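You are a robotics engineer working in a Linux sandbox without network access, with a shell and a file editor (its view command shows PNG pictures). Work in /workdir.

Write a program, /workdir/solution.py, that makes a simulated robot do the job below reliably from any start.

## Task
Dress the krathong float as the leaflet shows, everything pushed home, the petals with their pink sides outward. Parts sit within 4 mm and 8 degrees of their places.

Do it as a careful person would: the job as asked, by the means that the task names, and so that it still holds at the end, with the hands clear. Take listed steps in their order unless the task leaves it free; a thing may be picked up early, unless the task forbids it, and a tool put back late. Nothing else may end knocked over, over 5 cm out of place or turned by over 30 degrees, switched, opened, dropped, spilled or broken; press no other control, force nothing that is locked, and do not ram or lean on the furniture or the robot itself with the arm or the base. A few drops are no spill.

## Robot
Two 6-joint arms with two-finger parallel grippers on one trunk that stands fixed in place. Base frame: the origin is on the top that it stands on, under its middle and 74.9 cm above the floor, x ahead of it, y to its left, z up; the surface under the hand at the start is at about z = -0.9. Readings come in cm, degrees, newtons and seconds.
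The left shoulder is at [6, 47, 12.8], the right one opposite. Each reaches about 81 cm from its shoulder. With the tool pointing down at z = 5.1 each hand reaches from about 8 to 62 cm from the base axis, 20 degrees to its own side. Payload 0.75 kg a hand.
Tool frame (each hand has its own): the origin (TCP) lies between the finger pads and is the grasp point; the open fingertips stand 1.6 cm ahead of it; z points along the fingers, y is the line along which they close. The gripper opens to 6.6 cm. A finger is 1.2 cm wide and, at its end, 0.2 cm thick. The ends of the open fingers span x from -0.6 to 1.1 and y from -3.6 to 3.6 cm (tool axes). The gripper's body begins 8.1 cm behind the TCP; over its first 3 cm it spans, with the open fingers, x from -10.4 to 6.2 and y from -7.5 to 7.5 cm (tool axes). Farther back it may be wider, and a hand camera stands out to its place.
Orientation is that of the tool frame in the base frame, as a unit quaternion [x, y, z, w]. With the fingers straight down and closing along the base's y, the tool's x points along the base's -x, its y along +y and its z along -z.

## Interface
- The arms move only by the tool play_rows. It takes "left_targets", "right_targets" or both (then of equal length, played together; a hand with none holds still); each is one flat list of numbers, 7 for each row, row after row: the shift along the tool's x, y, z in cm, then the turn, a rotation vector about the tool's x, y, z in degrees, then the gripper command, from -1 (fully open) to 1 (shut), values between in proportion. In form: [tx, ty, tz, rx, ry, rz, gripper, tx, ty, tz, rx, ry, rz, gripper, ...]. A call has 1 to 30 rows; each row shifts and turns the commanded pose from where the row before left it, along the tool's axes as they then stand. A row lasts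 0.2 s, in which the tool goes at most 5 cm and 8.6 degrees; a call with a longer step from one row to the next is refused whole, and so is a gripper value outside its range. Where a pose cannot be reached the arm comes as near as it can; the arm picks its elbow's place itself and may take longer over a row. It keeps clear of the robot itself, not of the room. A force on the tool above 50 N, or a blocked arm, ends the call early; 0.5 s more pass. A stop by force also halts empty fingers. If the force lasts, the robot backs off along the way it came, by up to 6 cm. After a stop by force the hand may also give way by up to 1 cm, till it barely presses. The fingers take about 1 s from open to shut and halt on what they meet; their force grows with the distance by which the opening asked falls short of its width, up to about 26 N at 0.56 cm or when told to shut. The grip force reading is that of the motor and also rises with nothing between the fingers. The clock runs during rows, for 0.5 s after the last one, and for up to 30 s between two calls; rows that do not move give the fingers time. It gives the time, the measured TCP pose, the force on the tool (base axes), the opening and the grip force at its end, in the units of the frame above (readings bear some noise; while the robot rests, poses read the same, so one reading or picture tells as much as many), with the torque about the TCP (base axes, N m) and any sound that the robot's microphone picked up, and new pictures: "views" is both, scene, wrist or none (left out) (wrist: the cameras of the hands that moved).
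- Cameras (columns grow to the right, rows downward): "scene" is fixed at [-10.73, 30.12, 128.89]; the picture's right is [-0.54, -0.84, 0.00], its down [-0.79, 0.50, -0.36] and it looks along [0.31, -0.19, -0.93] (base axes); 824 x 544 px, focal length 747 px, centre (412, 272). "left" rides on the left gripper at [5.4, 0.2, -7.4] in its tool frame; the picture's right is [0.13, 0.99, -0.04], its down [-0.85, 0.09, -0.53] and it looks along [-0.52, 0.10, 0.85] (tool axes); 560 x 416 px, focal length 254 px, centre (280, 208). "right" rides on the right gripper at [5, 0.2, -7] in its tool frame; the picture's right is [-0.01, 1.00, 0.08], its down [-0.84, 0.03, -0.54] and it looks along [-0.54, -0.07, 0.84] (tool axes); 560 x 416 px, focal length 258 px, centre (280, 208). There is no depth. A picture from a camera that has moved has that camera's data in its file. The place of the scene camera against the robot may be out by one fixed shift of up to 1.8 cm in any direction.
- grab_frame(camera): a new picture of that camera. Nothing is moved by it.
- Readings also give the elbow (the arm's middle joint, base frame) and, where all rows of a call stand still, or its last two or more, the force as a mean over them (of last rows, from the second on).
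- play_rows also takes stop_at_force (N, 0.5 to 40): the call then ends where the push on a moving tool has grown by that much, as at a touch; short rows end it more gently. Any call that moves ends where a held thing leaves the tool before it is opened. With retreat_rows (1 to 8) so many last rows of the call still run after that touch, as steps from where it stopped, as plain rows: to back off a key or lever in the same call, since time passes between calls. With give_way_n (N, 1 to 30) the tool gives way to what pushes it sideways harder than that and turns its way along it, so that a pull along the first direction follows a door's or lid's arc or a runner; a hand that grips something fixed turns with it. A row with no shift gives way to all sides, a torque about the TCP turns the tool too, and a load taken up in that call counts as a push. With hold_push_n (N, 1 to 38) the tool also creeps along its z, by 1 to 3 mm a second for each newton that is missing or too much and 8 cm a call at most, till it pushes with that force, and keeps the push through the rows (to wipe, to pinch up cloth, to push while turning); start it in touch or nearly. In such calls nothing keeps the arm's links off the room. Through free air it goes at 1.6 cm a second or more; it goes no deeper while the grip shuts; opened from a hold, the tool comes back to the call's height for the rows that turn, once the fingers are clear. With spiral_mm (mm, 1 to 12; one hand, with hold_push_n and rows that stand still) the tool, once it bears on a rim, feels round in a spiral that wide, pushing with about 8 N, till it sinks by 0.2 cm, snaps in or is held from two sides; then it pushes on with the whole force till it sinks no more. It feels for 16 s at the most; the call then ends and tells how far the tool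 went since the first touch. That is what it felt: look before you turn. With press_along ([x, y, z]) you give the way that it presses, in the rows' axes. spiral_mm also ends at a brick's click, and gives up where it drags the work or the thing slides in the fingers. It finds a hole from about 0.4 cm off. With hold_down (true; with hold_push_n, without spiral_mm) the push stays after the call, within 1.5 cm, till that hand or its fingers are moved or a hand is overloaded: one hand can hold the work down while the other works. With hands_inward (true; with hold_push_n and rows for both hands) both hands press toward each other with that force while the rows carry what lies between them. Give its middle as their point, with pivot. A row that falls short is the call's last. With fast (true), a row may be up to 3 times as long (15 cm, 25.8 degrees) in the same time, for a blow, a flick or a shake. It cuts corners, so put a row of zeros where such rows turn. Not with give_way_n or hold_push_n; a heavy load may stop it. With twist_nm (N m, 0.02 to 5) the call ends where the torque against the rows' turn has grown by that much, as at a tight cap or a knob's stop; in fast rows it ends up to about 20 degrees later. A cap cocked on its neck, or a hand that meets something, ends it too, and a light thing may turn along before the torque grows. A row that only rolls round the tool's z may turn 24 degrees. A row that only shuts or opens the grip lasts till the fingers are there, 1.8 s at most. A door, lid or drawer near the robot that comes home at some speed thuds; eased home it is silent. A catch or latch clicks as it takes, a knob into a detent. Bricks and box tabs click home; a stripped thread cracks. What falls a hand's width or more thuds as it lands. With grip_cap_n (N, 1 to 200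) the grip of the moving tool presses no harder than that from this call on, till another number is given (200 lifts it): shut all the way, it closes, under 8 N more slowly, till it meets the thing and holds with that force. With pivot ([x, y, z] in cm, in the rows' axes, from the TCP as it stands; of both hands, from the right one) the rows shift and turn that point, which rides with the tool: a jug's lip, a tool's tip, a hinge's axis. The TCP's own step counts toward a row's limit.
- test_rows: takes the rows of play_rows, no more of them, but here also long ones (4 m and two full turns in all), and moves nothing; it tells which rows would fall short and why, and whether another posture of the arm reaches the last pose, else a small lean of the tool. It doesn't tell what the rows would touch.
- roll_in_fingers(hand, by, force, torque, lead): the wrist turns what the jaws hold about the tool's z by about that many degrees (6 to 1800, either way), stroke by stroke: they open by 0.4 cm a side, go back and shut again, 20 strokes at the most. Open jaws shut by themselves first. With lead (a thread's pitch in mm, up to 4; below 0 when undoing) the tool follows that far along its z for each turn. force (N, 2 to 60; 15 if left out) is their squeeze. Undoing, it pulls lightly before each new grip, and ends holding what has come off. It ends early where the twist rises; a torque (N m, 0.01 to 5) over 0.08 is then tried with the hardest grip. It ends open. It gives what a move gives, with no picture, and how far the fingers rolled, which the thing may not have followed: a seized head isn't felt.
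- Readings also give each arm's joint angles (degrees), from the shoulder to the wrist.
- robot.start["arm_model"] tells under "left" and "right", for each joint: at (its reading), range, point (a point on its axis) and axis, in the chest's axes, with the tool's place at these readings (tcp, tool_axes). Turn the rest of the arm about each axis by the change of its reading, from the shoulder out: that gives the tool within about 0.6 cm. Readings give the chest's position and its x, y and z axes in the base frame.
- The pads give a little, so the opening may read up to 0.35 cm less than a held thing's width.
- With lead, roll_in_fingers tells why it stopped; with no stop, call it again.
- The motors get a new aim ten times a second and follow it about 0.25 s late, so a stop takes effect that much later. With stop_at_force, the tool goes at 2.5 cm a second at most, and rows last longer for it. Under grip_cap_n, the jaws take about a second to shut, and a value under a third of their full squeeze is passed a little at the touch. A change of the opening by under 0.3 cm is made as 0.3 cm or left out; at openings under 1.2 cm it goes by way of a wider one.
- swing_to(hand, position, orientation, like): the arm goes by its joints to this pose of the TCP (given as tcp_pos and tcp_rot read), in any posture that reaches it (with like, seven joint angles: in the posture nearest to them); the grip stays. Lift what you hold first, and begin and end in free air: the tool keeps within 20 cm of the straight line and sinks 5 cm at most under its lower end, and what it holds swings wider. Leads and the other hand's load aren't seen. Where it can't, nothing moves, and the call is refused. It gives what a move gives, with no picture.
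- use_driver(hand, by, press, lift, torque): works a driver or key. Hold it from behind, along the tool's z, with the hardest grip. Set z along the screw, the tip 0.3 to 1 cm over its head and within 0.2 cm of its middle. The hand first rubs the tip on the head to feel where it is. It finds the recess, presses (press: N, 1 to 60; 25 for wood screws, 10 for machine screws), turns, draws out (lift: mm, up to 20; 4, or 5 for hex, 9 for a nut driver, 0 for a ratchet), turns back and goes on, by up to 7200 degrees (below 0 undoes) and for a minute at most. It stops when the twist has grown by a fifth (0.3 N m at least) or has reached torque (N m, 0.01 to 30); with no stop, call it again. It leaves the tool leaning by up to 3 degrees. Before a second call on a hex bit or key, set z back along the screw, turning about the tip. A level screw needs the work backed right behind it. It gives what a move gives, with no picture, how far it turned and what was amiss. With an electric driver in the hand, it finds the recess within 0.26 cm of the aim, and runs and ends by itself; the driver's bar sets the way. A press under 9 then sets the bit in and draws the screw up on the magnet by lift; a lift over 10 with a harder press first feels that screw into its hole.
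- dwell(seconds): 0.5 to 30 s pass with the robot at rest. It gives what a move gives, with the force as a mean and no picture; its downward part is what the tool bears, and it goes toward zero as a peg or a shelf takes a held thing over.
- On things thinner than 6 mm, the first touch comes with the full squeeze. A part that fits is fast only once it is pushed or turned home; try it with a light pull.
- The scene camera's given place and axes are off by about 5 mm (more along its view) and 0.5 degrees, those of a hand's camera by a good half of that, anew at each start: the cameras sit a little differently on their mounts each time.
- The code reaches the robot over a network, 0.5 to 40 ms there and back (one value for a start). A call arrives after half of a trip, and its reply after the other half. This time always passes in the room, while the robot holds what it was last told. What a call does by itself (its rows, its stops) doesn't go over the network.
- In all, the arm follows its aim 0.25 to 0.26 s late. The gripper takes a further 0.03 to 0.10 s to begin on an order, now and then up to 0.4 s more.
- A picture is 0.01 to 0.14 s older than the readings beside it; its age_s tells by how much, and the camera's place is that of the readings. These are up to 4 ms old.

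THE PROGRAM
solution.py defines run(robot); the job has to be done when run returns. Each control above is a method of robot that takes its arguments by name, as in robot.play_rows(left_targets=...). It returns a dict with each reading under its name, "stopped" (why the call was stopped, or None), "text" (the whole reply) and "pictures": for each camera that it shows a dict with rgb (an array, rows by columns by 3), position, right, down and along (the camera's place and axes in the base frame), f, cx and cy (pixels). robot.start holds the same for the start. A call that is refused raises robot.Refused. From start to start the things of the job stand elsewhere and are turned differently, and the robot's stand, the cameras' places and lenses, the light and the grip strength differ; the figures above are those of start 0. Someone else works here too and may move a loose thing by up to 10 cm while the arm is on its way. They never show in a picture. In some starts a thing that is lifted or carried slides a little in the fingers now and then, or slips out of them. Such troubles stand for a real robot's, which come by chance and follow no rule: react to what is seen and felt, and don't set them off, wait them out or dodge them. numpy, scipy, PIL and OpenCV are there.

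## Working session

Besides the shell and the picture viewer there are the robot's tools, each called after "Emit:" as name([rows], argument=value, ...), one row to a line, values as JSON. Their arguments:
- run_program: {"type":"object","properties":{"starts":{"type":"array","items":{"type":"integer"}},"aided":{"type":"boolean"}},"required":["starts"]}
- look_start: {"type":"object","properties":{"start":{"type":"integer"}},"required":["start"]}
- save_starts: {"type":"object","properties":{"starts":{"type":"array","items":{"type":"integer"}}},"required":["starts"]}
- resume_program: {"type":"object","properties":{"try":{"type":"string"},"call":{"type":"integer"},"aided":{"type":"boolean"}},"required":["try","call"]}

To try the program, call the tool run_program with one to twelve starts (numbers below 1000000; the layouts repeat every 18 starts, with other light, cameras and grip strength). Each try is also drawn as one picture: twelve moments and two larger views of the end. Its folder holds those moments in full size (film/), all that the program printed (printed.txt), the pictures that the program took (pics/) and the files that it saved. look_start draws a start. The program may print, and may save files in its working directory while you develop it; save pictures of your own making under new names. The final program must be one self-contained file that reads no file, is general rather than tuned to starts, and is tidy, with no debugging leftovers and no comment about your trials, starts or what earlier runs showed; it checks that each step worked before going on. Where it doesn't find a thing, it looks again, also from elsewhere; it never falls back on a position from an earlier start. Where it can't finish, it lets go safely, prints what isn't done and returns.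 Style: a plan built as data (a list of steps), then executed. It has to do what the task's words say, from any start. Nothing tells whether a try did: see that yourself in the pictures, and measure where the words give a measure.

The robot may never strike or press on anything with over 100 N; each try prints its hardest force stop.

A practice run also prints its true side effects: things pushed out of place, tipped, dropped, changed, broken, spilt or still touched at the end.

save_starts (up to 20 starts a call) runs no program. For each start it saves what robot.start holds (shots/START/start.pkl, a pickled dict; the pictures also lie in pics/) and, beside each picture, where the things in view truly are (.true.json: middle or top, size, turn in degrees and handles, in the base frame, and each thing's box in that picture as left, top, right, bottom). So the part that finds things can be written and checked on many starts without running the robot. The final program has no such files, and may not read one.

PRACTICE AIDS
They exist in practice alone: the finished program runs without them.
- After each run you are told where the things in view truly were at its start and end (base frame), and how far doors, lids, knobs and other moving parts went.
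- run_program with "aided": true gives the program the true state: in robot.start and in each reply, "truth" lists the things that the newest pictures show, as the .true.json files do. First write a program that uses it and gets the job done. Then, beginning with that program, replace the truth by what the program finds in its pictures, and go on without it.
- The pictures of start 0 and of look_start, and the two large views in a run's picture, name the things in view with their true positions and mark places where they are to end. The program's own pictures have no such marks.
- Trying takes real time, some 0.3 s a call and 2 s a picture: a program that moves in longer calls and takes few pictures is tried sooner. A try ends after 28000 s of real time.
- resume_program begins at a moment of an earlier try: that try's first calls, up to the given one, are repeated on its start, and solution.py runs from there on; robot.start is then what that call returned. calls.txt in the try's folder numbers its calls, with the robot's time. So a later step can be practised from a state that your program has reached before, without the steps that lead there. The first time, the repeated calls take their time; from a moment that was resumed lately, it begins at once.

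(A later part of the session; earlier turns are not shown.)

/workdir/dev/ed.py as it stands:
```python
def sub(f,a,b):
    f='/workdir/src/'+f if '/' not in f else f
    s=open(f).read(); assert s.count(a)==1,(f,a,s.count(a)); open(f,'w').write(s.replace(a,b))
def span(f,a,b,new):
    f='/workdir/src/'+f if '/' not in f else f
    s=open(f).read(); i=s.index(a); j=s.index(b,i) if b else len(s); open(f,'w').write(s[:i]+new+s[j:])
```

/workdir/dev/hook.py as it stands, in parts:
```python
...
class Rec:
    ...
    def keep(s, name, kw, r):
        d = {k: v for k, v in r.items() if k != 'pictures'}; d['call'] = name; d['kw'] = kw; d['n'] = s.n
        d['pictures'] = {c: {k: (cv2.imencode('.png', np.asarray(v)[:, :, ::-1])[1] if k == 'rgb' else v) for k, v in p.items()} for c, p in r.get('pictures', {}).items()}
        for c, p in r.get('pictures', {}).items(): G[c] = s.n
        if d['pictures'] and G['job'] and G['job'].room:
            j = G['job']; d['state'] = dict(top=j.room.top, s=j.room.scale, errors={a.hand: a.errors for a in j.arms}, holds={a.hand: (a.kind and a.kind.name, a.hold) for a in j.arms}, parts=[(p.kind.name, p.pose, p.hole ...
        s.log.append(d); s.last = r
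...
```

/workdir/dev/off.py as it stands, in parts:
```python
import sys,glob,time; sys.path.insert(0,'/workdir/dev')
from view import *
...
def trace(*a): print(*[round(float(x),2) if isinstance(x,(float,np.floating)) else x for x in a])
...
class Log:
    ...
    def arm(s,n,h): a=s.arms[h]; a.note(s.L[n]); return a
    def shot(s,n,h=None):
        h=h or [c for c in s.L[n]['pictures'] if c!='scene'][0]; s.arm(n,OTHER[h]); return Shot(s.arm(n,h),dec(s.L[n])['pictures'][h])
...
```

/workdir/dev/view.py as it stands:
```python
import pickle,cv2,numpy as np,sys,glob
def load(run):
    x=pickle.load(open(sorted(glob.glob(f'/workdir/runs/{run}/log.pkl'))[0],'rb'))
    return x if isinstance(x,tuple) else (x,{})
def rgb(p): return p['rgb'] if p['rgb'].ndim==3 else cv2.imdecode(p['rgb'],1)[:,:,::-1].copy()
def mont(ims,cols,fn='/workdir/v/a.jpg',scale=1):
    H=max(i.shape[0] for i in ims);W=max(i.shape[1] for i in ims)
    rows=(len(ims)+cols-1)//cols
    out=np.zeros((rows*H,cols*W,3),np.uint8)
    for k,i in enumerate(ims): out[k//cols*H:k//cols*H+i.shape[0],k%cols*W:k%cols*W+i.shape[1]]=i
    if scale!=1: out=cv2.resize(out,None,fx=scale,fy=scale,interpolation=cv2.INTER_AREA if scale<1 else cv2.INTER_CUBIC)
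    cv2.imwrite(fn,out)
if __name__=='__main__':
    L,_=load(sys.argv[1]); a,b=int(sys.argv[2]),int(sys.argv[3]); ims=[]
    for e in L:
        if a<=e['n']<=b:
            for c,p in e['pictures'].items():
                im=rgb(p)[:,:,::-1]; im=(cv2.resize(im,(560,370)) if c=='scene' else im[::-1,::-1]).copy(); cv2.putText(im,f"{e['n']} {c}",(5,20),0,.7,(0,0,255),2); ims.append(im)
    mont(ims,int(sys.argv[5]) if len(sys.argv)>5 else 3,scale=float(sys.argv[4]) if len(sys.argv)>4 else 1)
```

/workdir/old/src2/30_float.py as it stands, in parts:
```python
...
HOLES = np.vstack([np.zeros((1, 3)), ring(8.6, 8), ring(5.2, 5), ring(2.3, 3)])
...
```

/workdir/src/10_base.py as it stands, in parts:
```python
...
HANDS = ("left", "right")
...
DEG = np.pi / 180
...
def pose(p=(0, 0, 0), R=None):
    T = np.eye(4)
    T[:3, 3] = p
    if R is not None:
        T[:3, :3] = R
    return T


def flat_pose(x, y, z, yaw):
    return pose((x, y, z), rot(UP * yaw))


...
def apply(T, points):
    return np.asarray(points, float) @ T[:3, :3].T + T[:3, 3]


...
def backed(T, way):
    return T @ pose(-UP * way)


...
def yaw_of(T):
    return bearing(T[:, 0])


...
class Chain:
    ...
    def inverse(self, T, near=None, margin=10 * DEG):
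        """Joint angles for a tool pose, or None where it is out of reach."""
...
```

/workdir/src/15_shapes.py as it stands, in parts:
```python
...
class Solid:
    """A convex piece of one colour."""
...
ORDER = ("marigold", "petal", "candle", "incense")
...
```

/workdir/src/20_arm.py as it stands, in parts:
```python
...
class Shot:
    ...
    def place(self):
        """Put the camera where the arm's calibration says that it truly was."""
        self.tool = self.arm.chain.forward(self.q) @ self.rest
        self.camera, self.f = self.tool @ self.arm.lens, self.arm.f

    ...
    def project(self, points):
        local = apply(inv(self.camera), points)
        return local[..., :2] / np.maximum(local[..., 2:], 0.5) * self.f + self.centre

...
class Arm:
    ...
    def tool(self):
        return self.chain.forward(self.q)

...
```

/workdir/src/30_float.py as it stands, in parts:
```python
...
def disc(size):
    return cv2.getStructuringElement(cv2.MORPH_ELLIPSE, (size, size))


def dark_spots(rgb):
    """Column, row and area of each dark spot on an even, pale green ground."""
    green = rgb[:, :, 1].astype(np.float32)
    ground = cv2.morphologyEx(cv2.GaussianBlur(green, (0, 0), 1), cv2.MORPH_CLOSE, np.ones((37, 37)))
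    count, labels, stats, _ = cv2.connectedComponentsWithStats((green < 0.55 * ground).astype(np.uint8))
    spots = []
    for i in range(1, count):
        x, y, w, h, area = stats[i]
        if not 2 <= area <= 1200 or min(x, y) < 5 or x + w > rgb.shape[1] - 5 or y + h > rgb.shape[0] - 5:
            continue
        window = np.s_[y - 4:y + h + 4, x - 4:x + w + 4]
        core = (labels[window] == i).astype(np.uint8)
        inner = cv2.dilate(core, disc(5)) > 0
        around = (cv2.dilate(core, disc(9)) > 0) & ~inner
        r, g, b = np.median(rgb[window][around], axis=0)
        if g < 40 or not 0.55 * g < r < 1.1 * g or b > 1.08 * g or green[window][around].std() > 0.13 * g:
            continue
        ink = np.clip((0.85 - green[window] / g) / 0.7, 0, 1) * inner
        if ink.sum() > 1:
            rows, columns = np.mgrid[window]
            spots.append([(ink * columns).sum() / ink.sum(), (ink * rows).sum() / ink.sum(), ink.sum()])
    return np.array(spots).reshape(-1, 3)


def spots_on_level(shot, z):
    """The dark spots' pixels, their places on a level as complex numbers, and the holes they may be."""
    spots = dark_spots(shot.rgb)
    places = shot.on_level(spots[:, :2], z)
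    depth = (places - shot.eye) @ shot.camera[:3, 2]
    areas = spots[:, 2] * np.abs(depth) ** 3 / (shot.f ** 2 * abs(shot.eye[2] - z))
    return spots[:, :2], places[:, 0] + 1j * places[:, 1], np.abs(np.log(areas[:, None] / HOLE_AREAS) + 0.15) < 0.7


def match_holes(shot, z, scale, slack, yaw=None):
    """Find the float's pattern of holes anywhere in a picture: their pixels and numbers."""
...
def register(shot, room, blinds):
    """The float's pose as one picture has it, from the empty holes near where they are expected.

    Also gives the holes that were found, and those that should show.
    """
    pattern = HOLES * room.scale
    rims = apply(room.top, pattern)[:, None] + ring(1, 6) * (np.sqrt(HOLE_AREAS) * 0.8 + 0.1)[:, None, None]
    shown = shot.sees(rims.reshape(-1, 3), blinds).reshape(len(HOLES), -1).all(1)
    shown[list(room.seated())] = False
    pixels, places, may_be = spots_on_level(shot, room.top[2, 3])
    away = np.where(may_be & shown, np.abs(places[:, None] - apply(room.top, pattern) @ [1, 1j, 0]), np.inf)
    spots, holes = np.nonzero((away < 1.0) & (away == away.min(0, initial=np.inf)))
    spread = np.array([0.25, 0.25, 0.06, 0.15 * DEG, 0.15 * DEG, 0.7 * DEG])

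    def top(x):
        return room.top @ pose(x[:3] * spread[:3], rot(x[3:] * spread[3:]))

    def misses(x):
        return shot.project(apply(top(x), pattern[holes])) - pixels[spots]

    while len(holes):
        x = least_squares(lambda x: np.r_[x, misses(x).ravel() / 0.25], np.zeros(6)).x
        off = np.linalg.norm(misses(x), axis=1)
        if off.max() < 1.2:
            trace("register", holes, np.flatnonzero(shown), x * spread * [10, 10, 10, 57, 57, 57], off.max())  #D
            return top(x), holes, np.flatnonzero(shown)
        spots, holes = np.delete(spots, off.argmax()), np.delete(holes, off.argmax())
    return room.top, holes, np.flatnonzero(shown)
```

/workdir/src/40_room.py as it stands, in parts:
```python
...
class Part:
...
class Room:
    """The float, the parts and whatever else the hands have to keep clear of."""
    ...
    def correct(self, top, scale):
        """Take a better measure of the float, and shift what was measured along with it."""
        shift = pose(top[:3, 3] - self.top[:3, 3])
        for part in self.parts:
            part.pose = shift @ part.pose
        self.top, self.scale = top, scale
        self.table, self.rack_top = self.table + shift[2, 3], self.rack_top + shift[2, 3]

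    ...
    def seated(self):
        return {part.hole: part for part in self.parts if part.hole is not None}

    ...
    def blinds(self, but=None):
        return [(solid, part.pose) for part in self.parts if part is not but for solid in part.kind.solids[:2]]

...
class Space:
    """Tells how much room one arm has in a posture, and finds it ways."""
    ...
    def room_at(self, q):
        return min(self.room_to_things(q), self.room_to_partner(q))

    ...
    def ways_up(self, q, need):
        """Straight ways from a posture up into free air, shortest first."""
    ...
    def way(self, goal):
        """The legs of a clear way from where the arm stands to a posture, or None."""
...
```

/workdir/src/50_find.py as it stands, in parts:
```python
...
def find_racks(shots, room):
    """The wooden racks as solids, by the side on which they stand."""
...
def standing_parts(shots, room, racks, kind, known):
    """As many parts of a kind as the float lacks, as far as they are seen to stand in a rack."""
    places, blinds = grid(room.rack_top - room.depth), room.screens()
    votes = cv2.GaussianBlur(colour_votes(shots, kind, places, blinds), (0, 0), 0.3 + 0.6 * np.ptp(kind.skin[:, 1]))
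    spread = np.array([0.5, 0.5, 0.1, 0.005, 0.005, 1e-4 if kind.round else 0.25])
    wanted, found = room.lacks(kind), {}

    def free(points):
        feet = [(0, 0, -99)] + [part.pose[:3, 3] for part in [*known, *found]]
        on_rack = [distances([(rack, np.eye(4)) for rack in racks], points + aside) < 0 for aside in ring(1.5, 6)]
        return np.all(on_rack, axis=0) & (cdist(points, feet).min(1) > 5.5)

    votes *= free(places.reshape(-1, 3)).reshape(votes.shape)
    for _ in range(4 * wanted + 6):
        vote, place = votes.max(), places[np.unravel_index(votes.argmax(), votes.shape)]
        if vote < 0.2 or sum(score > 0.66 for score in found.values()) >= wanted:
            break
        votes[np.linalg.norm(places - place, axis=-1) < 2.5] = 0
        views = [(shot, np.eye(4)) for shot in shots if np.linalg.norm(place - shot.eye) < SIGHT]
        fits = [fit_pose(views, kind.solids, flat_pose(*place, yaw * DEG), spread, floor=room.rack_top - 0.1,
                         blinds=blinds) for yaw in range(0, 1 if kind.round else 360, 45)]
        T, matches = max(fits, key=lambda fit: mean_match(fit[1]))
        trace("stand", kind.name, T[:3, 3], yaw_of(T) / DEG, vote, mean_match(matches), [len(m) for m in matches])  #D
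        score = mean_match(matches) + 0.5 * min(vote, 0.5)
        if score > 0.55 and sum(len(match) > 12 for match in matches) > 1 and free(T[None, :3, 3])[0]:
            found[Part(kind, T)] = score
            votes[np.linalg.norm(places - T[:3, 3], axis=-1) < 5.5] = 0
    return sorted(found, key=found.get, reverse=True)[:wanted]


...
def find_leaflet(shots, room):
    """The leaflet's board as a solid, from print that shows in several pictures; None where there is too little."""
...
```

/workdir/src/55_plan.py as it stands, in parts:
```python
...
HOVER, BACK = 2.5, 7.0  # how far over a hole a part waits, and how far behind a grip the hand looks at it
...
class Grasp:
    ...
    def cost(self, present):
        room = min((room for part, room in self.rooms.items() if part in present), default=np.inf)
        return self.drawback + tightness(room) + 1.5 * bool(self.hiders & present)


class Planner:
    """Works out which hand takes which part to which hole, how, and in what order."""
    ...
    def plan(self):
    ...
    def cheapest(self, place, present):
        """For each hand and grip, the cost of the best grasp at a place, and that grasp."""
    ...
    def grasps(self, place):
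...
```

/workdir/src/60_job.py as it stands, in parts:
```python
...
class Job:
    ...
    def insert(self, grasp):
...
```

View /workdir/v/a.jpg

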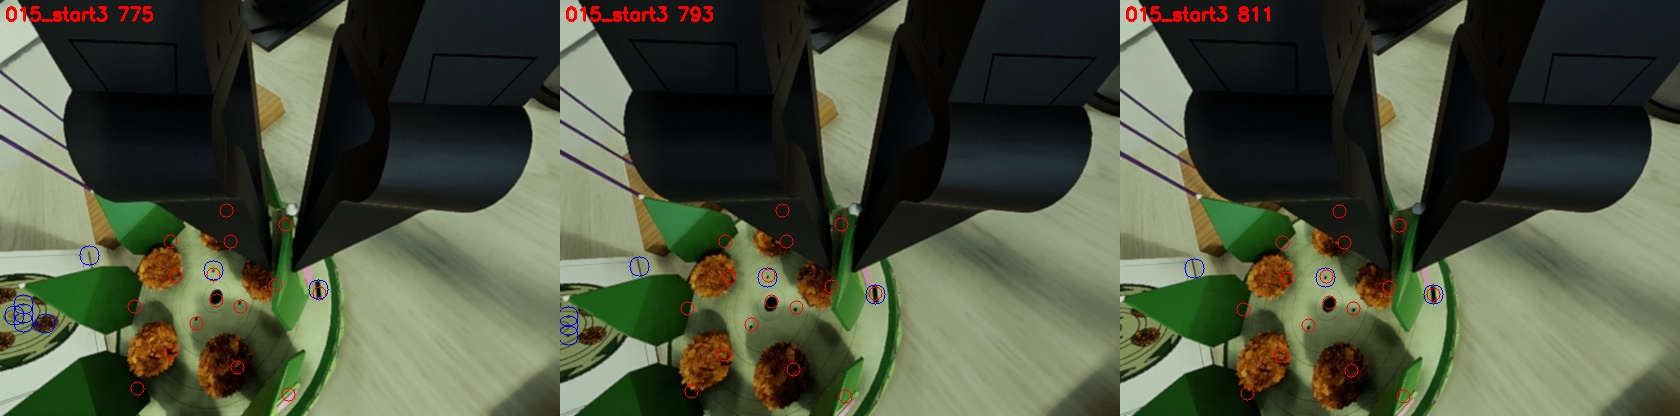

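```bash
cd /workdir && cat > dev/f2.py <<'E'
"""register on all hover / calibration pictures"""
exec(open('/workdir/dev/off.py').read())
from collections import Counter
C=Counter(); R=[]; bad=[]; cal=[]
for run in ['015_start%d'%i for i in (1,2,3,4,5,6,10,11,12)]+['014_start0','014_start3']:
    lg=Log(run); L=lg.L
    for e in L:
        st=e.get('state')
        if not st: continue
        if st['step']=='insert':
            sh=lg.shot(e['n']); a=sh.arm; k,hold=st['holds'][a.hand]
            if k is None or np.hypot(*(sh.tool@hold-st['top'])[:2,3])>9.2: continue
            room=Room(st['top'],st['s']); room.parts=[Part(room.kinds[k_],P,h) for k_,P,h in st['parts']]; T=[]; trace=lambda *a:T.append(a)
            top,found,shown=register(sh,room,room.blinds()+[(s,sh.tool@hold) for s in room.kinds[k].solids])
            tg=np.linalg.norm(apply(room.top,HOLES*room.scale)[:,:2]-(sh.tool@hold)[:2,3],axis=1).argmin()
            C[k,'n']+=1; C[k,'found']+=len(found); C[k,'shown']+=len(shown); C[k,'tg']+=tg in found; C[k,'lost']+=len(set(shown)-set(found))
            if T: R.append(T[-1][-1])
            if len(found)<0.6*len(shown) or not len(found): bad.append(f'{run[4:]}:{e["n"]}{k[0]} {len(found)}/{len(shown)}')
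        elif st['step'] in('learn_arms','refine_arms'):
            sh=lg.shot(e['n']); px,ho=match_holes(sh,st['top'][2,3],st['s'],.8); s2=[x for x in L if x.get('state',{}).get('step')=='pick'][0]['state']
            cal.append((len(ho),np.linalg.norm(sh.project(apply(s2['top'],HOLES[ho]*s2['s']))-px,axis=1)))
for k in ORDER: print(k,{x:C[k,x] for x in('n','tg','found','shown','lost')})
print('resid',np.percentile(R,[50,90,99])); print(bad)
print('cal holes',np.mean([c[0] for c in cal]),np.percentile(np.concatenate([c[1] for c in cal]),[50,90,99,100]))
E
export OMP_NUM_THREADS=1 OPENBLAS_NUM_THREADS=1
time python dev/f2.py
python - <<'E'
import sys; sys.path.insert(0,'/workdir/dev')
from ed import *
span('30_float.py','def dark_spots','def spots_on_level','''def dark_spots(rgb):
    """Column, row and area of each dark spot on a pale green ground, be it lit or shaded."""
    green, spots = rgb[:, :, 1].astype(np.float32), []
    soft = cv2.GaussianBlur(green, (0, 0), 1)
    for size, level in [(37, 0.55), (37, 0.3), (11, 0.6)]:
        dark = green < level * cv2.morphologyEx(soft, cv2.MORPH_CLOSE, np.ones((size, size)))
        _, labels, stats, middles = cv2.connectedComponentsWithStats(dark.astype(np.uint8))
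        for i, (x, y, w, h, area) in enumerate(stats):
            inside = min(x, y, rgb.shape[1] - x - w, rgb.shape[0] - y - h) >= 5
            if inside and 2 <= area <= 1200 and all(np.hypot(*(middles[i] - spot[:2])) > 2 + spot[2] ** 0.5
                                                    for spot in spots):
                window = np.s_[y - 5:y + h + 5, x - 5:x + w + 5]
                ink = spot_ink(rgb[window].astype(np.float32), (labels[window] == i).astype(np.uint8))
                if ink.sum() > 1:
                    rows, columns = np.mgrid[window]
                    spots.append([(ink * columns).sum() / ink.sum(), (ink * rows).sum() / ink.sum(), ink.sum()])
    return np.array(spots).reshape(-1, 3)


def spot_ink(patch, core):
    """How dark each pixel of a spot is against the ground next to it; nothing where that isn't the float's top."""
    inner = cv2.dilate(core, disc(5)) > 0
    around = (cv2.dilate(core, disc(9)) > 0) & ~inner
    ground, ink = patch[around], np.zeros(core.shape)
    r, g, b = np.median(ground, axis=0)
    low, high = np.percentile(ground[:, 1], [5, 95])
    hues = np.log((ground[:, 0] + 10) / (ground[:, 1] + 10))
    if g > 40 and 0.55 * g < r < 1.15 * g and b < 1.08 * g and low > (0.35 if hues.std() < 0.07 else 0.7) * high:
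        weights = cdist(np.argwhere(inner), np.argwhere(around)) ** -4
        ink[inner] = np.clip((0.85 - patch[inner][:, 1] * weights.sum(1) / (weights @ ground[:, 1])) / 0.7, 0, 1)
    return ink


''')
sub('30_float.py','''    shown[list(room.seated())] = False
    pixels, places, may_be = spots_on_level(shot, room.top[2, 3])
    away = np.where(may_be & shown,''','''    pixels, places, may_be = spots_on_level(shot, room.top[2, 3])
    shown[list(room.seated())] = may_be[:, list(room.seated())] = False
    away = np.where(may_be,''')
E
time python dev/f2.py
```

```text
Traceback (most recent call last):
  File "/workdir/dev/f2.py", line 20, in <module>
    sh=lg.shot(e['n']); px,ho=match_holes(sh,st['top'][2,3],st['s'],.8); s2=[x for x in L if x.get('state',{}).get('step')=='pick'][0]['state']
                                                                            ~~~~~~~~~~~~~~~~~~~~~~~~~~~~~~~~~~~~~~~~~~~~~~~~~~~~~~~^^^
IndexError: list index out of range

real	0m19.979s
user	0m19.929s
sys	0m0.385s
Traceback (most recent call last):
  File "/workdir/dev/f2.py", line 20, in <module>
    sh=lg.shot(e['n']); px,ho=match_holes(sh,st['top'][2,3],st['s'],.8); s2=[x for x in L if x.get('state',{}).get('step')=='pick'][0]['state']
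                                                                            ~~~~~~~~~~~~~~~~~~~~~~~~~~~~~~~~~~~~~~~~~~~~~~~~~~~~~~~^^^
IndexError: list index out of range

real	2m8.637s
user	2m8.040s
sys	0m1.420s
```

```bash
cd /workdir && cp solution.py old/sol015.py && python - <<'E'
import sys; sys.path.insert(0,'/workdir/dev')
from ed import *
sub('/workdir/dev/f2.py',"+['014_start0','014_start3']","")
sub('/workdir/dev/f2.py',"from collections","""if 'old' in sys.argv:
    s_=open('/workdir/old/sol015.py').read(); exec(s_[s_.index('def dark_spots'):s_.index('def spots_on_level')]); exec(s_[s_.index('def register'):s_.index('# ---------------------------------------------------------------- what is where')])
from collections""")
span('30_float.py','def dark_spots','def spots_on_level','''def dark_spots(rgb):
    """Column, row and area of each dark spot on a pale green ground, be it lit or shaded."""
    rgb, spots = rgb.astype(np.float32), []
    r, g, b = cv2.split(cv2.GaussianBlur(rgb, (0, 0), 1))
    pale = (g > 35) & (0.55 * g < r) & (r < 1.15 * g) & (b < 1.08 * g)
    for size, level in [(37, 0.55), (37, 0.3), (11, 0.6)]:
        dark = rgb[:, :, 1] < level * cv2.morphologyEx(g, cv2.MORPH_CLOSE, np.ones((size, size)))
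        _, labels, stats, middles = cv2.connectedComponentsWithStats(dark.astype(np.uint8))
        for i, (x, y, w, h, area) in enumerate(stats):
            window = np.s_[y - 5:y + h + 5, x - 5:x + w + 5]
            if not 2 <= area <= 1200 or pale[window].shape != (h + 10, w + 10) or pale[window].mean() < 0.4:
                continue
            ink = spot_ink(rgb[window], pale[window], (labels[window] == i).astype(np.uint8))
            if ink.sum() > 1 and all(np.hypot(*(middles[i] - spot[:2])) > 2 + spot[2] ** 0.5 for spot in spots):
                rows, columns = np.mgrid[window]
                spots.append([(ink * columns).sum() / ink.sum(), (ink * rows).sum() / ink.sum(), ink.sum()])
    return np.array(spots).reshape(-1, 3)


def spot_ink(patch, pale, core):
    """How dark each pixel of a spot is against the ground next to it; nothing where that isn't of one colour."""
    inner = cv2.dilate(core, disc(5)) > 0
    around = (cv2.dilate(core, disc(9)) > 0) & ~inner
    (r, g, _), ink = patch[around].T, np.zeros(core.shape)
    if pale[around].mean() > 0.7 and g.std() < (0.35 if np.log((r + 10) / (g + 10)).std() < 0.07 else 0.13) * g.mean():
        weights = cdist(np.argwhere(inner), np.argwhere(around)) ** -4
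        ink[inner] = np.clip((0.85 - patch[inner][:, 1] * weights.sum(1) / (weights @ g)) / 0.7, 0, 1)
    return ink


''')
E
export OMP_NUM_THREADS=1 OPENBLAS_NUM_THREADS=1
python dev/f2.py old > /tmp/a1 & time python dev/f2.py; wait; cat /tmp/a1
```

```text
marigold {'n': 45, 'tg': 43, 'found': 287, 'shown': 279, 'lost': 4}
petal {'n': 95, 'tg': 87, 'found': 392, 'shown': 374, 'lost': 9}
candle {'n': 8, 'tg': 7, 'found': 23, 'shown': 19, 'lost': 0}
incense {'n': 47, 'tg': 28, 'found': 32, 'shown': 32, 'lost': 0}
resid [0.22 0.4  0.47]
['start1:859i 0/0', 'start1:887i 0/0', 'start1:908i 0/0', 'start1:925i 0/0', 'start1:964i 0/0', 'start1:995i 0/0', 'start1:1011i 0/0', 'start1:1032i 0/0', 'start1:1063i 0/0', 'start11:943i 0/0', 'start11:964i 0/0', 'start11:981i 0/0', 'start11:1009i 0/0', 'start11:1031i 0/0', 'start11:1048i 0/0', 'start11:1058i 0/0', 'start11:1068i 0/0', 'start11:1114i 0/0', 'start11:1158i 0/0', 'start12:730p 0/0']
cal holes 13.302469135802468 [  0.2    0.55   1.88 231.38]
marigold {'n': 45, 'tg': 41, 'found': 267, 'shown': 279, 'lost': 12}
petal {'n': 95, 'tg': 69, 'found': 339, 'shown': 374, 'lost': 35}
candle {'n': 8, 'tg': 3, 'found': 19, 'shown': 19, 'lost': 0}
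incense {'n': 47, 'tg': 28, 'found': 32, 'shown': 32, 'lost': 0}
resid [0.2  0.4  0.52]
['start1:587p 2/4', 'start1:859i 0/0', 'start1:887i 0/0', 'start1:908i 0/0', 'start1:925i 0/0', 'start1:964i 0/0', 'start1:995i 0/0', 'start1:1011i 0/0', 'start1:1032i 0/0', 'start1:1063i 0/0', 'start2:633p 1/2', 'start3:775p 1/4', 'start3:793p 1/4', 'start3:811p 1/4', 'start11:943i 0/0', 'start11:964i 0/0', 'start11:981i 0/0', 'start11:1009i 0/0', 'start11:1031i 0/0', 'start11:1048i 0/0', 'start11:1058i 0/0', 'start11:1068i 0/0', 'start11:1114i 0/0', 'start11:1158i 0/0', 'start12:730p 0/0']
cal holes 13.108024691358025 [  0.2    0.54   1.45 169.19]
real	0m37.233s
user	0m53.406s
sys	0m1.687s
```

```bash
cd /workdir && cat >> dev/f2.py <<'E'
print([(c[0],int((c[1]>1.5).sum()),round(c[1].max(),1)) for c in cal if c[0] and c[1].max()>1.5], len(cal), sum(c[0]<8 for c in cal))
E
export OMP_NUM_THREADS=1 OPENBLAS_NUM_THREADS=1; python dev/f2.py | tail -1 | sed 's/np.float64//g'
```

```text
[(6, 5, (79.0)), (3, 3, (231.4)), (4, 3, (131.3)), (8, 1, (1.7)), (8, 1, (1.6)), (7, 6, (2.3)), (15, 1, (1.5)), (15, 1, (1.5)), (5, 4, (149.9)), (6, 5, (152.5)), (4, 4, (125.0)), (3, 3, (144.0)), (5, 4, (95.8)), (6, 5, (163.7)), (4, 3, (27.5)), (4, 1, (1.5)), (7, 1, (1.5))] 324 30
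```

```bash
cd /workdir && grep -E "^(5[0-9]|6[0-9]|10[0-9]|1[12][0-9]) " runs/015_start3/trace.txt | grep -E "leaflet|cal |locate|stand marigold|stage|station" | cut -c1-200; echo; grep -E "^(78[0-9]|79[0-5]) " runs/015_start4/trace.txt | grep -v creep | cut -c1-200; grep stage runs/015_start4/trace.txt | cut -c1-400
```

```text
59 157 stand marigold [42.47 26.32 -0.35] -0.0 0.77 0.2 [23, 25, 23, 21]
59 157 stand marigold [34.39 25.08 -0.37] -0.0 0.72 0.16 [24, 27, 27, 25, 0]
59 157 stand marigold [29.82 25.37 -0.44] -0.0 0.71 0.17 [24, 29, 29, 27, 0]
59 157 stand marigold [ 34.73 -34.66  -0.23] -0.0 0.68 0.51 [29, 31, 27, 23]
59 157 stand marigold [ 27.82 -31.39  -0.39] 0.0 0.68 0.47 [0, 28, 33, 30, 26]
59 157 stand marigold [ 27.19 -24.23  -0.21] 0.0 0.68 0.54 [0, 25, 30, 30, 28]
59 157 stand marigold [ 34.04 -27.    -0.22] 0.0 0.68 0.49 [0, 26, 29, 28, 25]
59 157 stand marigold [ 28.38 -38.6   -0.25] 0.0 0.68 0.46 [32, 35, 29, 24]
59 157 stand marigold [43.62 25.48 -0.57] 0.0 0.66 0.23 [22, 24, 23, 21]
59 157 stand marigold [40.07 17.9   0.04] 0.0 0.66 0.19 [21, 23, 24, 24, 0]
59 157 stand marigold [31.3  18.74 -0.26] -0.0 0.63 0.19 [21, 26, 27, 28, 0]
59 157 stand marigold [34.53 16.02 -0.03] -0.0 0.6 0.15 [22, 24, 20, 27, 0]
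59 157 stand marigold [37.57 15.81 -0.1 ] 0.0 0.6 0.15 [22, 23, 21, 24, 0]
59 157 stand marigold [42.76 17.83 -0.46] 0.0 0.56 0.24 [20, 22, 23, 16, 0]
59 157 stand marigold [41.03 32.77 -0.1 ] 0.0 0.53 0.26 [26, 27, 24, 22]
59 157 stand marigold [33.3  34.65 -0.27] 0.0 0.53 0.18 [29, 32, 27, 23]
59 157 stand marigold [37.75 15.35 -0.36] -0.0 0.52 0.15 [20, 23, 19, 24, 0]
59 157 stand marigold [42.76 17.83 -0.46] 0.0 0.52 0.24 [20, 22, 23, 16, 0]
59 157 stand marigold [42.98 36.34 -0.49] -0.0 0.52 0.21 [27, 13, 23, 19]
59 157 stand marigold [51.05  2.54 -0.07] 0.0 0.51 0.23 [0, 20, 0, 19]
59 157 stand marigold [26.7  17.86 -0.2 ] -0.0 0.51 0.14 [22, 17, 29, 31, 0, 0]
59 157 stand marigold [21.91 26.17 -0.18] 0.0 0.5 0.14 [23, 31, 33, 30, 0]
59 157 stand marigold [35.24 36.13 -0.47] 0.0 0.5 0.16 [29, 31, 26, 22]
59 157 stand marigold [43.2  36.45 -0.43] 0.0 0.49 0.22 [27, 13, 23, 19]
59 157 stand marigold [31.26 18.77 -0.23] -0.0 0.49 0.18 [22, 26, 27, 28, 0, 0]
59 157 stand marigold [25.77 27.63 -0.  ] 0.0 0.48 0.12 [25, 32, 31, 28, 0]
59 157 STEP choose_stations
59 157 station left 2.16 [21.13 -3.35  8.29]
59 157 station right 2.28 [23.13 -3.35  8.29]
104 288 cal [38.3  -3.38  2.98] 15.3 96.22 0.2 30 [1.8, 4.3]
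110 304 locate [38.29 -3.43  2.98] 0.0 25.82 0.53

788 1221 SUNK petal 3 0 1.87
788 1221 STEP release
791 1226 register [16 14] [14 16] [ 1.   -0.96  0.06 -0.    0.   -0.05] 0.01
791 1226 part petal 3 [-0.04 -0.01  0.19] [-1.68  0.78  0.27] [0.61 0.42]
791 1226 STEP pick
793 1232 TROUBLE the left hand has no clear way
793 1232 STEP wake
795 1234 STEP follow_float
106 295 stage marigold 17.89 [('r', None, 13, 4.4, 25), ('r', None, 10, 4.4, 25), ('r', None, 11, 4.4, 25), ('r', None, 12, 4.4, 25), ('r', None, 9, 4.4, 25)]
106 295 stage petal 27.11 [('l', None, 5, 5.1, 35), ('r', 5, 7, 7.6, 21), ('l', None, 1, 5.1, 35), ('l', None, 5, 5.1, 35), ('r', 5, 8, 7.6, 21), ('l', None, 6, 5.1, 35), ('l', None, 5, 5.1, 35), ('l', None, 2, 5.1, 35), ('l', None, 3, 5.1, 35), ('l', None, 4, 7.6, 25)]
106 295 stage candle 3.08 [('r', None, 0, 8.2, 30)]
106 295 stage incense 9.21 [('r', None, 14, 11.8, 25), ('r', None, 15, 11.8, 25), ('r', None, 16, 11.8, 25)]
```

```bash
cd /workdir && grep -E "leaflet|stage" runs/015_start3/trace.txt | cut -c1-300; cat >> dev/off.py <<'E'
def rebuild(lg,n):
    """the room and arms as they were at call n"""
    L=lg.L; st=[e for e in L[:n+1] if 'state' in e][-1]['state']; room=Room(st['top'],st['s'])
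    ns=[e['n'] for e in L if e.get('state',{}).get('step')=='survey'][:8]; shots=[lg.shot(m) for m in ns]
    first=[lg.shot(e['n']) for e in L if e.get('state',{}).get('step')=='learn_arms']
    if 'fixtures' in st: room.fixtures={k:Solid(c) for k,c in st['fixtures'].items()}
    else: room.fixtures['ahead']=find_leaflet(shots[:4]+first,room); room.fixtures.update(find_racks(shots,room))
    room.parts=[Part(room.kinds[k],P,h) for k,P,h in st['parts']]
    for h in HANDS:
        a=lg.arm(n,h); k,a.hold=st['holds'][h]; a.kind=k and room.kinds[k]
    return room,list(lg.arms.values())
E
sed -i "s/parts=\[(p.kind.name, p.pose, p.hole) for p in j.room.parts\],/parts=[(p.kind.name, p.pose, p.hole) for p in j.room.parts], fixtures={k: f.corners for k, f in j.room.fixtures.items()},/" dev/hook.py
cat > dev/f3.py <<'E'
exec(open('/workdir/dev/off.py').read())
lg=Log('015_start3'); room,arms=rebuild(lg,108)
P=Planner(room,arms)
for p in P.places:
    if p.kind.name=='marigold':
        g=P.grasps(p); pres=frozenset(room.parts)-{p}; print(p.hole,p.pose[:3,3],len(g),{(k[0].hand[0],k[1]):round(v[0],1) for k,v in P.cheapest(p,pres).items()})
P.plan()
E
python dev/f3.py 2>&1 | sed 's/np.float..//g' | cut -c1-250
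```

```text
49 127 leaflet 1000 [-0.86 -0.08  0.5 ] -20.48 18.8 [ 49.13  22.41  -0.71  65.53  23.98  27.82  53.35 -21.67  -0.71  69.75 -20.1   27.82]
130 361 stage marigold 10.85 [('r', None, 10, 4.4, 25), ('r', None, 11, 4.4, 25), ('r', None, 12, 4.4, 25), ('r', None, 13, 4.4, 25), ('r', None, 9, 4.4, 25)]
130 361 stage petal 26.55 [('l', None, 5, 5.1, 35), ('r', None, 6, 5.1, 45), ('r', 5, 7, 7.6, 25), ('l', None, 5, 5.1, 35), ('r', 5, 8, 7.6, 32), ('l', None, 1, 5.1, 35), ('l', None, 5, 5.1, 35), ('l', None, 2, 5.1, 35), ('l', None, 3, 5.1, 35), ('l', None, 4, 7.5, 21)]
130 361 stage candle 1.64 [('r', None, 0, 8.2, 20)]
130 361 stage incense 4.62 [('r', None, 14, 11.7, 25), ('r', None, 15, 11.7, 25), ('r', None, 16, 11.7, 25)]
784 1310 stage marigold 0.0 []
784 1310 stage petal 2.38 [('l', None, 4, 7.6, 23)]
784 1310 stage candle 1.64 [('r', None, 0, 8.2, 30)]
784 1310 stage incense 4.65 [('r', None, 14, 11.7, 25), ('r', None, 15, 11.7, 25), ('r', None, 16, 11.7, 25)]
802 1360 stage marigold 0.0 []
802 1360 stage petal 3.37 [('l', None, 4, 7.6, 22)]
802 1360 stage candle 1.64 [('r', None, 0, 8.2, 30)]
802 1360 stage incense 4.65 [('r', None, 14, 11.7, 25), ('r', None, 15, 11.7, 25), ('r', None, 16, 11.7, 25)]
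leaflet 1386 [-0.86 -0.08  0.5 ] -18.97 20.31 [ 49.34  22.13  -0.87  65.68  23.74  27.55  53.68 -21.94  -0.87  70.01 -20.34  27.55]
rack [31.75 26.38  0.38] [24.68 30.14] 626.06
rack [ 38.17 -30.58   0.38] [30.43 24.66] 661.84
None [ 27.36 -24.26  -0.33] 30 {('r', 0): (0.6), ('r', 1): (0.8), ('r', 2): (1.2)}
None [ 34.9  -34.69  -0.36] 30 {('r', 0): (0.7), ('r', 1): (0.9), ('r', 2): (1.3)}
None [ 34.21 -27.03  -0.35] 29 {('r', 0): (0.6), ('r', 1): (0.9), ('r', 2): (1.4)}
None [ 27.99 -31.42  -0.51] 30 {('r', 0): (0.8), ('r', 1): (1.0), ('r', 2): (1.6)}
None [ 28.55 -38.63  -0.38] 28 {('r', 0): (0.7), ('r', 1): (0.9), ('r', 2): (1.3)}
9 [43.13 -2.06  1.02] 36 {('l', 0): (0.8), ('l', 1): (0.7), ('l', 2): (2.7), ('r', 0): (0.5), ('r', 1): (0.7), ('r', 2): (1.2)}
10 [38.54  1.62  1.02] 46 {('l', 0): (0.5), ('l', 1): (0.7), ('l', 2): (2.7), ('r', 0): (0.5), ('r', 1): (0.7), ('r', 2): (1.2)}
11 [33.62 -1.61  1.02] 54 {('l', 0): (0.5), ('l', 1): (0.7), ('l', 2): (2.7), ('r', 0): (0.5), ('r', 1): (0.7), ('r', 2): (1.2)}
12 [35.17 -7.28  1.02] 47 {('l', 0): (0.8), ('l', 1): (0.7), ('l', 2): (2.7), ('r', 0): (0.5), ('r', 1): (0.7), ('r', 2): (1.2)}
13 [41.05 -7.56  1.02] 38 {('l', 1): (0.8), ('l', 2): (2.7), ('r', 0): (0.5), ('r', 1): (0.7), ('r', 2): (1.2)}
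stage marigold 11.11 [('r', None, 10, (4.4), 25), ('r', None, 11, (4.4), 25), ('r', None, 12, (4.4), 25), ('r', None, 13, (4.4), 25), ('r', None, 9, (4.4), 25)]
stage petal 26.69 [('l', None, 5, (5.1), 35), ('r', None, 6, (5.1), 45), ('r', 5, 7, (7.6), 25), ('l', None, 1, (5.1), 35), ('l', None, 2, (5.1), 35), ('l', None, 5, (5.1), 35), ('r', 5, 8, (7.6), 32), ('l', None, 5, (5.1), 35), ('l', None, 3, (5.1),
stage candle 1.64 [('r', None, 0, (8.2), 20)]
stage incense 4.63 [('r', None, 14, (11.8), 25), ('r', None, 15, (11.8), 25), ('r', None, 16, (11.8), 25)]
```

```bash
cd /workdir && python - <<'E'
import sys; sys.path.insert(0,'/workdir/dev')
from ed import *
sub('50_find.py','found[Part(kind, T)] = score','found[Part(kind, flat_pose(*T[:2, 3], place[2], yaw_of(T)))] = score')
sub('40_room.py','''        self.top, self.scale = top, scale
        self.table, self.rack_top = self''','''        self.fixtures = {name: Solid(apply(shift, solid.corners)) for name, solid in self.fixtures.items()}
        self.top, self.scale = top, scale
        self.table, self.rack_top = self''')
E
cat > dev/f3.py <<'E'
exec(open('/workdir/dev/off.py').read())
lg=Log('015_start4'); room,arms=rebuild(lg,793)
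P=Planner(room,arms); steps=P.plan(); a=arms[0]
p=[p for p in room.parts if p.kind.name=='petal' and p.hole is None][0]
S=Space(room,a); print('here',S.room_at(a.q),a.q/DEG,[len(S.ways_up(a.q,n)) for n in(2,1)])
for key,g in P.grasps(p):
    T=backed(p.pose@g.tool,BACK); q=g.arm.chain.inverse(T,margin=4*DEG)
    if g.arm is a: print(key[1],round(g.cost(frozenset(room.parts)-{p}),2),q/DEG,round(S.room_at(q),2),[len(S.ways_up(q,n)) for n in(2,1)],S.way(q) is not None)
E
python dev/f3.py 2>&1 | sed 's/np.float..//g' | cut -c1-250
```

```text
leaflet 1137 [-0.87 -0.06  0.5 ] -19.17 19.2 [ 50.43  22.18  -0.71  66.36  23.32  27.29  53.54 -21.08  -0.71  69.48 -19.93  27.29]
rack [34.23 27.33  0.54] [30.1  24.18] 603.22
rack [ 38.79 -30.91   0.54] [30.61 23.92] 649.62
stage marigold 0.0 []
stage petal 3.59 [('l', None, 4, (7.6), 20)]
stage candle 3.09 [('r', None, 0, (8.2), 30)]
stage incense 9.2 [('r', None, 14, (11.8), 25), ('r', None, 15, (11.8), 25), ('r', None, 16, (11.8), 25)]
here 1.9114875793457031 [ 68.44  24.26  85.01 -36.08  65.06  90.8 ] [7, 8]
0 1.13 [  -3.42  -32.6   150.8    39.32   66.86 -104.9 ] 0.32 [6, 6] True
1 0.53 [ 60.36   5.53 114.1  -13.64  92.09 159.79] 2.23 [6, 6] True
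3 0.84 [ 62.81  14.07 108.71 -15.68  98.95 162.3 ] 2.81 [5, 5] True
4 1.44 [ 70.37 -25.91 134.99 -21.4   74.32  -5.52] 3.21 [8, 8] True
6 1.63 [ 67.14 -34.3  139.96 -19.54  68.52 -10.31] 3.19 [8, 8] True
7 2.1 [ 66.6  -35.44 140.64 -19.41  68.7  168.99] 3.19 [8, 8] True
```

```bash
cd /workdir && for k in marigold petal candle incense; do echo $k; cat runs/01[45]_start*/trace.txt | grep "SUNK $k" | awk '{print $7}' | sort -n | tr '\n' ' '; echo; echo -n " miss: "; cat runs/01[45]_start*/trace.txt | grep "MISS $k" | awk '{print $7}' | sort -n | tr '\n' ' '; echo; done; for k in marigold petal candle incense; do echo -n "$k home: "; cat runs/015_start*/trace.txt | grep -A2 "STEP release" | grep "part $k" | sed 's/\[ */[/g' | awk '{print $8}' | tr -d ']' | sort -n | awk '{a[NR]=$1} END {print a[1],a[2],a[int(NR/2)],a[NR-2],a[NR-1],a[NR]}'; done
```

```text
marigold
1.8 1.82 1.82 1.85 1.85 1.85 1.86 1.86 1.86 1.88 1.89 1.91 1.91 1.92 1.92 1.92 1.93 1.93 1.93 1.93 1.94 1.94 1.94 1.94 1.94 1.95 1.95 1.95 1.96 1.96 1.96 1.96 1.97 1.97 1.98 1.98 1.98 1.98 1.98 1.99 1.99 1.99 2.0 2.0 2.0 2.0 2.0 2.01 2.02 2.03 2.03 2.07 2.07 2.11 2.12 
 miss: 
petal
1.71 1.72 1.73 1.74 1.74 1.75 1.75 1.76 1.76 1.77 1.79 1.8 1.81 1.82 1.82 1.82 1.82 1.83 1.83 1.83 1.83 1.84 1.84 1.84 1.84 1.85 1.85 1.85 1.85 1.86 1.86 1.87 1.87 1.87 1.87 1.87 1.87 1.88 1.88 1.88 1.88 1.88 1.88 1.88 1.88 1.88 1.88 1.89 1.89 1.89 1.89 1.89 1.89 1.89 1.89 1.89 1.9 1.9 1.9 1.9 1.9 1.9 1.91 1.91 1.91 1.91 1.91 1.92 1.92 1.92 1.92 1.92 1.93 1.93 1.93 1.93 1.93 1.93 1.94 1.94 1.94 1.95 1.95 1.95 1.95 1.95 1.96 1.96 1.97 1.97 1.97 1.98 2.0 2.02 2.02 2.03 
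 miss: -0.32 -0.09 -0.05 -0.02 0.17 
candle
1.54 1.74 1.88 1.89 1.91 1.94 1.96 2.01 
 miss: 
incense
1.67 1.69 1.69 1.71 1.72 1.8 1.81 1.82 1.83 1.87 1.94 1.95 1.96 1.97 1.98 1.99 2.01 2.01 2.02 2.03 2.09 2.13 2.26 2.63 
 miss: -0.28 -0.16 -0.11 -0.11 -0.1 -0.1 -0.09 -0.07 -0.07 -0.06 -0.06 -0.05 -0.05 -0.03 -0.03 0.07 0.09 0.1 0.23 0.23 0.35 0.36 0.4 0.54 
marigold home: -0.01 0. 0.09 0.21 0.22 0.24
petal home: -0.74 -0.73 0.21 0.36 0.48 0.49
candle home: 0.36 0.46 0.47 0.58 0.58 0.59
incense home: -0.22 -0.18 0.08 0.32 0.36 0.36
```

```bash
cd /workdir && python - <<'E'
import re,glob,collections,numpy as np
D=collections.defaultdict(list)
for f in glob.glob('runs/015_start*/trace.txt'):
    for l in open(f):
        w=l.split()
        if len(w)>3 and w[2]=='STEP': step=w[3]
        if len(w)>3 and w[2] in('part','gauge','hover'):
            v=[np.array(x.split(),float) for x in re.findall(r'\[([^\]]*)\]',l)]
            if w[2]!='hover': kind=w[3]
            D[step,w[2],kind].append(np.r_[v[-1][0],v[-1][-1],v[-1][0]-v[-1][-1],np.abs(v[0 if w[2]!='gauge' else 1])])
np.set_printoptions(precision=2,suppress=True)
for k in sorted(D): a=np.array(D[k]); print(k,len(a),'min',a.min(0)[:3],'med',np.median(a,0),'max',a.max(0)[3:])
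E
```

```text
('gauge', 'gauge', 'candle') 7 min [ 0.44  0.49 -0.09] med [ 0.45  0.51 -0.07  0.3   0.02  0.06] max [0.44 0.06 0.41]
('gauge', 'gauge', 'incense') 23 min [ 0.48  0.58 -0.21] med [ 0.55  0.65 -0.13  0.08  0.03  0.16] max [0.29 0.06 0.47]
('gauge', 'gauge', 'marigold') 45 min [ 0.37  0.39 -0.16] med [ 0.49  0.53 -0.05  0.09  0.03  0.08] max [0.33 0.23 0.37]
('gauge', 'gauge', 'petal') 90 min [ 0.3   0.57 -0.4 ] med [ 0.48  0.69 -0.21  0.07  0.11  0.08] max [0.59 1.56 0.33]
('insert', 'gauge', 'candle') 1 min [ 0.43  0.51 -0.08] med [ 0.43  0.51 -0.08  0.03  0.01  0.06] max [0.03 0.01 0.06]
('insert', 'gauge', 'incense') 14 min [ 0.49  0.56 -0.2 ] med [ 0.54  0.64 -0.14  0.09  0.01  0.12] max [0.8  0.03 0.21]
('insert', 'gauge', 'petal') 3 min [ 0.41  0.67 -0.3 ] med [ 0.49  0.71 -0.22  0.03  0.07  0.05] max [0.32 0.33 0.28]
('insert', 'hover', 'candle') 8 min [ 0.42  0.5  -0.12] med [ 0.52  0.51 -0.01  0.    0.01  0.03] max [0.18 0.02 0.35]
('insert', 'hover', 'incense') 47 min [ 0.4   0.56 -0.19] med [ 0.53  0.64 -0.12  0.02  0.01  0.04] max [0.22 0.04 0.49]
('insert', 'hover', 'marigold') 45 min [ 0.46  0.36 -0.17] med [0.52 0.52 0.01 0.01 0.01 0.01] max [0.06 0.03 0.06]
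('insert', 'hover', 'petal') 95 min [ 0.36  0.57 -0.36] med [ 0.47  0.68 -0.23  0.01  0.02  0.01] max [0.08 0.15 0.06]
('pick', 'part', 'candle') 7 min [0.48 0.48 0.  ] med [0.55 0.55 0.   0.11 0.13 0.02] max [0.48 0.38 0.03]
('pick', 'part', 'incense') 21 min [0.66 0.66 0.  ] med [0.77 0.77 0.   0.16 0.09 0.02] max [0.42 0.28 0.05]
('pick', 'part', 'marigold') 45 min [0.37 0.37 0.  ] med [0.47 0.47 0.   0.11 0.1  0.02] max [0.59 0.45 0.1 ]
('pick', 'part', 'petal') 88 min [0.4  0.2  0.02] med [0.54 0.3  0.21 0.08 0.07 0.02] max [0.65 0.63 0.19]
('release', 'part', 'candle') 7 min [0.49 0.49 0.  ] med [0.55 0.55 0.   0.01 0.02 0.47] max [0.06 0.06 0.59]
('release', 'part', 'incense') 21 min [0.56 0.56 0.  ] med [0.66 0.66 0.   0.01 0.01 0.14] max [0.08 0.06 0.36]
('release', 'part', 'marigold') 45 min [0.53 0.53 0.  ] med [0.63 0.63 0.   0.01 0.01 0.09] max [0.03 0.03 0.24]
('release', 'part', 'petal') 87 min [0.39 0.19 0.05] med [0.5  0.31 0.19 0.03 0.02 0.22] max [0.16 0.06 0.74]
```

```bash
cd /workdir && grep -H " gauge petal" runs/015_start*/trace.txt | sed 's/\[ */[/g; s/ *\]/]/g' | tr -d '[]' | awk '{ if ($9>0.45 || $9<-0.45 || $14<0.38) print }' | cut -c6-150; grep -B22 -A22 "gauge petal.* -\?1\.56" runs/015_start*/trace.txt | cut -c10-150 | grep -v "creep" | head -30
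```

```text
015_start1/trace.txt:384 665 gauge petal 1.09 0.93 7.13 -0.01 -1.04  0.18 10.11  0.45 -0.85 0.41 0.65 0.75
015_start1/trace.txt:526 882 gauge petal 2.23 -1.23  6.96 0.23 0.76 0.15 -6.6   2.2   3.74 0.45 0.69 0.74
015_start1/trace.txt:633 1031 gauge petal 5.05 0.53 5.12 0.35 -1.56 -0.19 10.81  2.31 -9.4 0.35 0.69 0.75
015_start1/trace.txt:765 1209 gauge petal 2.12 1.16 6.92 0.13 -0.83  0.13 7.99  0.91 -2.78 0.43 0.7 0.75
015_start10/trace.txt:343 623 gauge petal 2.85 0.01 4.27 0.03  0.02 -0.22 -0.19  0.7  -0.41 0.3 0.7 0.75
015_start10/trace.txt:482 823 gauge petal 1.99 -1.49  7.06 -0.04  0.63  0.06 -5.74 -0.27  3.22 0.49 0.71 0.78
015_start10/trace.txt:552 918 gauge petal 2.89 1.65 6.74 -0.18 -0.46  0.06 3.33 -0.59 -2.78 0.53 0.65 0.82
015_start10/trace.txt:654 1065 gauge petal 1.97 -1.41  7.1 -0.04  0.68  0.04 -6.35 -1.21  2.91 0.52 0.72 0.78
015_start11/trace.txt:691 1167 gauge petal 2.01 1.55 7.01 -0.01 -0.58  0.05 4.49 -0.92 -2.11 0.45 0.61 0.86
015_start12/trace.txt:342 665 gauge petal 2.19 -1.07  6.93 0.12  1.06 -0.05 -9.14  0.27  3.36 0.43 0.72 0.82
015_start12/trace.txt:390 731 gauge petal 2.41 1.53 7.13 0.26 -0.52  0.08 4.86  0.68 -2.71 0.45 0.73 0.78
015_start12/trace.txt:646 1085 gauge petal 2.12 -1.51  7.15 0.   0.56 0.12 -4.47 -1.81  3.09 0.51 0.73 0.78
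015_start12/trace.txt:686 1142 gauge petal 2.   -1.59  7.01 -0.14  0.49 -0.03 -3.87 -1.46  2.72 0.46 0.73 0.81
015_start12/trace.txt:726 1199 gauge petal 4.02 -0.95  6.26 0.   1.1  0.07 -7.75 -0.45  5.77 0.39 0.68 0.8
015_start2/trace.txt:343 621 gauge petal 3.03 -1.23  6.91 0.06 0.82 0.32 -6.58 -0.58  3.87 0.51 0.7 0.76
015_start2/trace.txt:430 758 gauge petal 2.97 -1.13  6.89 -0.06  0.91  0.25 -7.54 -2.09  4.52 0.53 0.72 0.76
015_start2/trace.txt:691 1094 gauge petal 2.15 1.01 7.06 0.04 -1.06  0.14 9.68  1.45 -3.52 0.58 0.58 0.76
015_start2/trace.txt:821 1281 gauge petal -0.95 -1.56  7.19 -0.14  0.5   0.12 -4.38 -1.24 -0.51 0.56 0.71 0.8
015_start3/trace.txt:451 834 gauge petal 2.2  -0.88  6.95 0.2   1.16 -0.02 -10.6    0.85   3.2 0.54 0.62 0.81
015_start5/trace.txt:373 645 gauge petal 4.31 -0.96  6.41 0.14 1.07 0.21 -8.37 -0.16  5.45 0.42 0.65 0.76
015_start5/trace.txt:474 783 gauge petal 2.24 1.52 7.31 0.1  -0.58  0.15 5.78  0.6  -0.41 0.51 0.6 0.76
015_start5/trace.txt:522 849 gauge petal 0.56 -1.39  7.36 0.16 0.74 0.14 -6.91  0.62  1.68 0.4  0.57 0.82
015_start5/trace.txt:850 1280 gauge petal 1.89 -0.68  7.03 -0.13  1.38  0.07 -12.    -1.14   4.26 0.39 0.65 0.8
015_start6/trace.txt:408 710 gauge petal 1.96 1.32 7.26 -0.06 -0.86  0.29 7.63 -2.03 -3.57 0.57 0.68 0.82
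015_start6/trace.txt:618 997 gauge petal 2.12 -1.62  7.22 0.01 0.53 0.19 -4.05 -0.35  2.89 0.47 0.67 0.82
start1/trace.txt-606 987 SUNK petal 5 0 1.76
start1/trace.txt-606 987 STEP release
start1/trace.txt-609 993 register [ 4  0 14] [ 0  4 14 15 16] [-0.56 -2.21 -0.08  0.01 -0.   -0.29] 0.11
start1/trace.txt-609 993 part petal 5 [ 0.01 -0.02  0.21] [ 1.66  0.9  -0.23] [0.51 0.36]
start1/trace.txt-609 993 STEP pick
start1/trace.txt-613 1004 part petal None [ 0.15 -0.26 -0.03] [ 0.14 -0.14 -0.18] [0.65 0.39]
start1/trace.txt-620 1012 grip 0.85
start1/trace.txt-627 1017 STEP gauge
start1/trace.txt:633 1031 gauge petal [5.05 0.53 5.12] [ 0.35 -1.56 -0.19] [10.81  2.31 -9.4 ] [0.35 0.69] 0.75
start1/trace.txt-633 1031 STEP insert
start1/trace.txt-638 1041 hover [-0.   -0.06  0.03] [0.51 0.7 ] 0.75
start1/trace.txt-638 1041 register [14  1 16] [ 1 14 16] [-0.71 -1.99  0.47  0.    0.07 -0.17] 0.27
start1/trace.txt-650 1050 SUNK petal 1 0 1.79
start1/trace.txt-650 1050 STEP release
start1/trace.txt-653 1055 register [14 16] [14 16] [ 0.2  -0.69  0.17 -0.    0.   -0.35] 0.07
start1/trace.txt-653 1055 part petal 1 [ 0.04 -0.02  0.22] [-2.45  0.37  1.55] [0.51 0.32]
start1/trace.txt-653 1055 STEP pick
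start1/trace.txt-657 1067 part petal None [-0.03  0.23 -0.01] [-0.27  0.04 -0.98] [0.62 0.4 ]

start2/trace.txt-801 1250 SUNK petal 3 0 1.87
start2/trace.txt-801 1250 STEP release
start2/trace.txt-804 1255 register [16 14] [14 16] [ 0.27 -1.17  0.17 -0.01  0.01  0.34] 0.06
start2/trace.txt-804 1255 part petal 3 [0.07 0.   0.48] [-5.66 -0.05  1.23] [0.48 0.43]
start2/trace.txt-804 1255 STEP pick
start2/trace.txt-807 1263 part petal None [ 0.03 -0.04  0.03] [-0.33 -0.41  1.16] [0.48 0.26]
start2/trace.txt-812 1269 grip 0.84
start2/trace.txt-817 1272 STEP gauge
start2/trace.txt:821 1281 gauge petal [-0.95 -1.56  7.19] [-0.14  0.5   0.12] [-4.38 -1.24 -0.51] [0.56 0.71] 0.8
start2/trace.txt-821 1281 STEP insert
start2/trace.txt-826 1291 hover [-0.04  0.   -0.01] [0.37 0.73] 0.8
```

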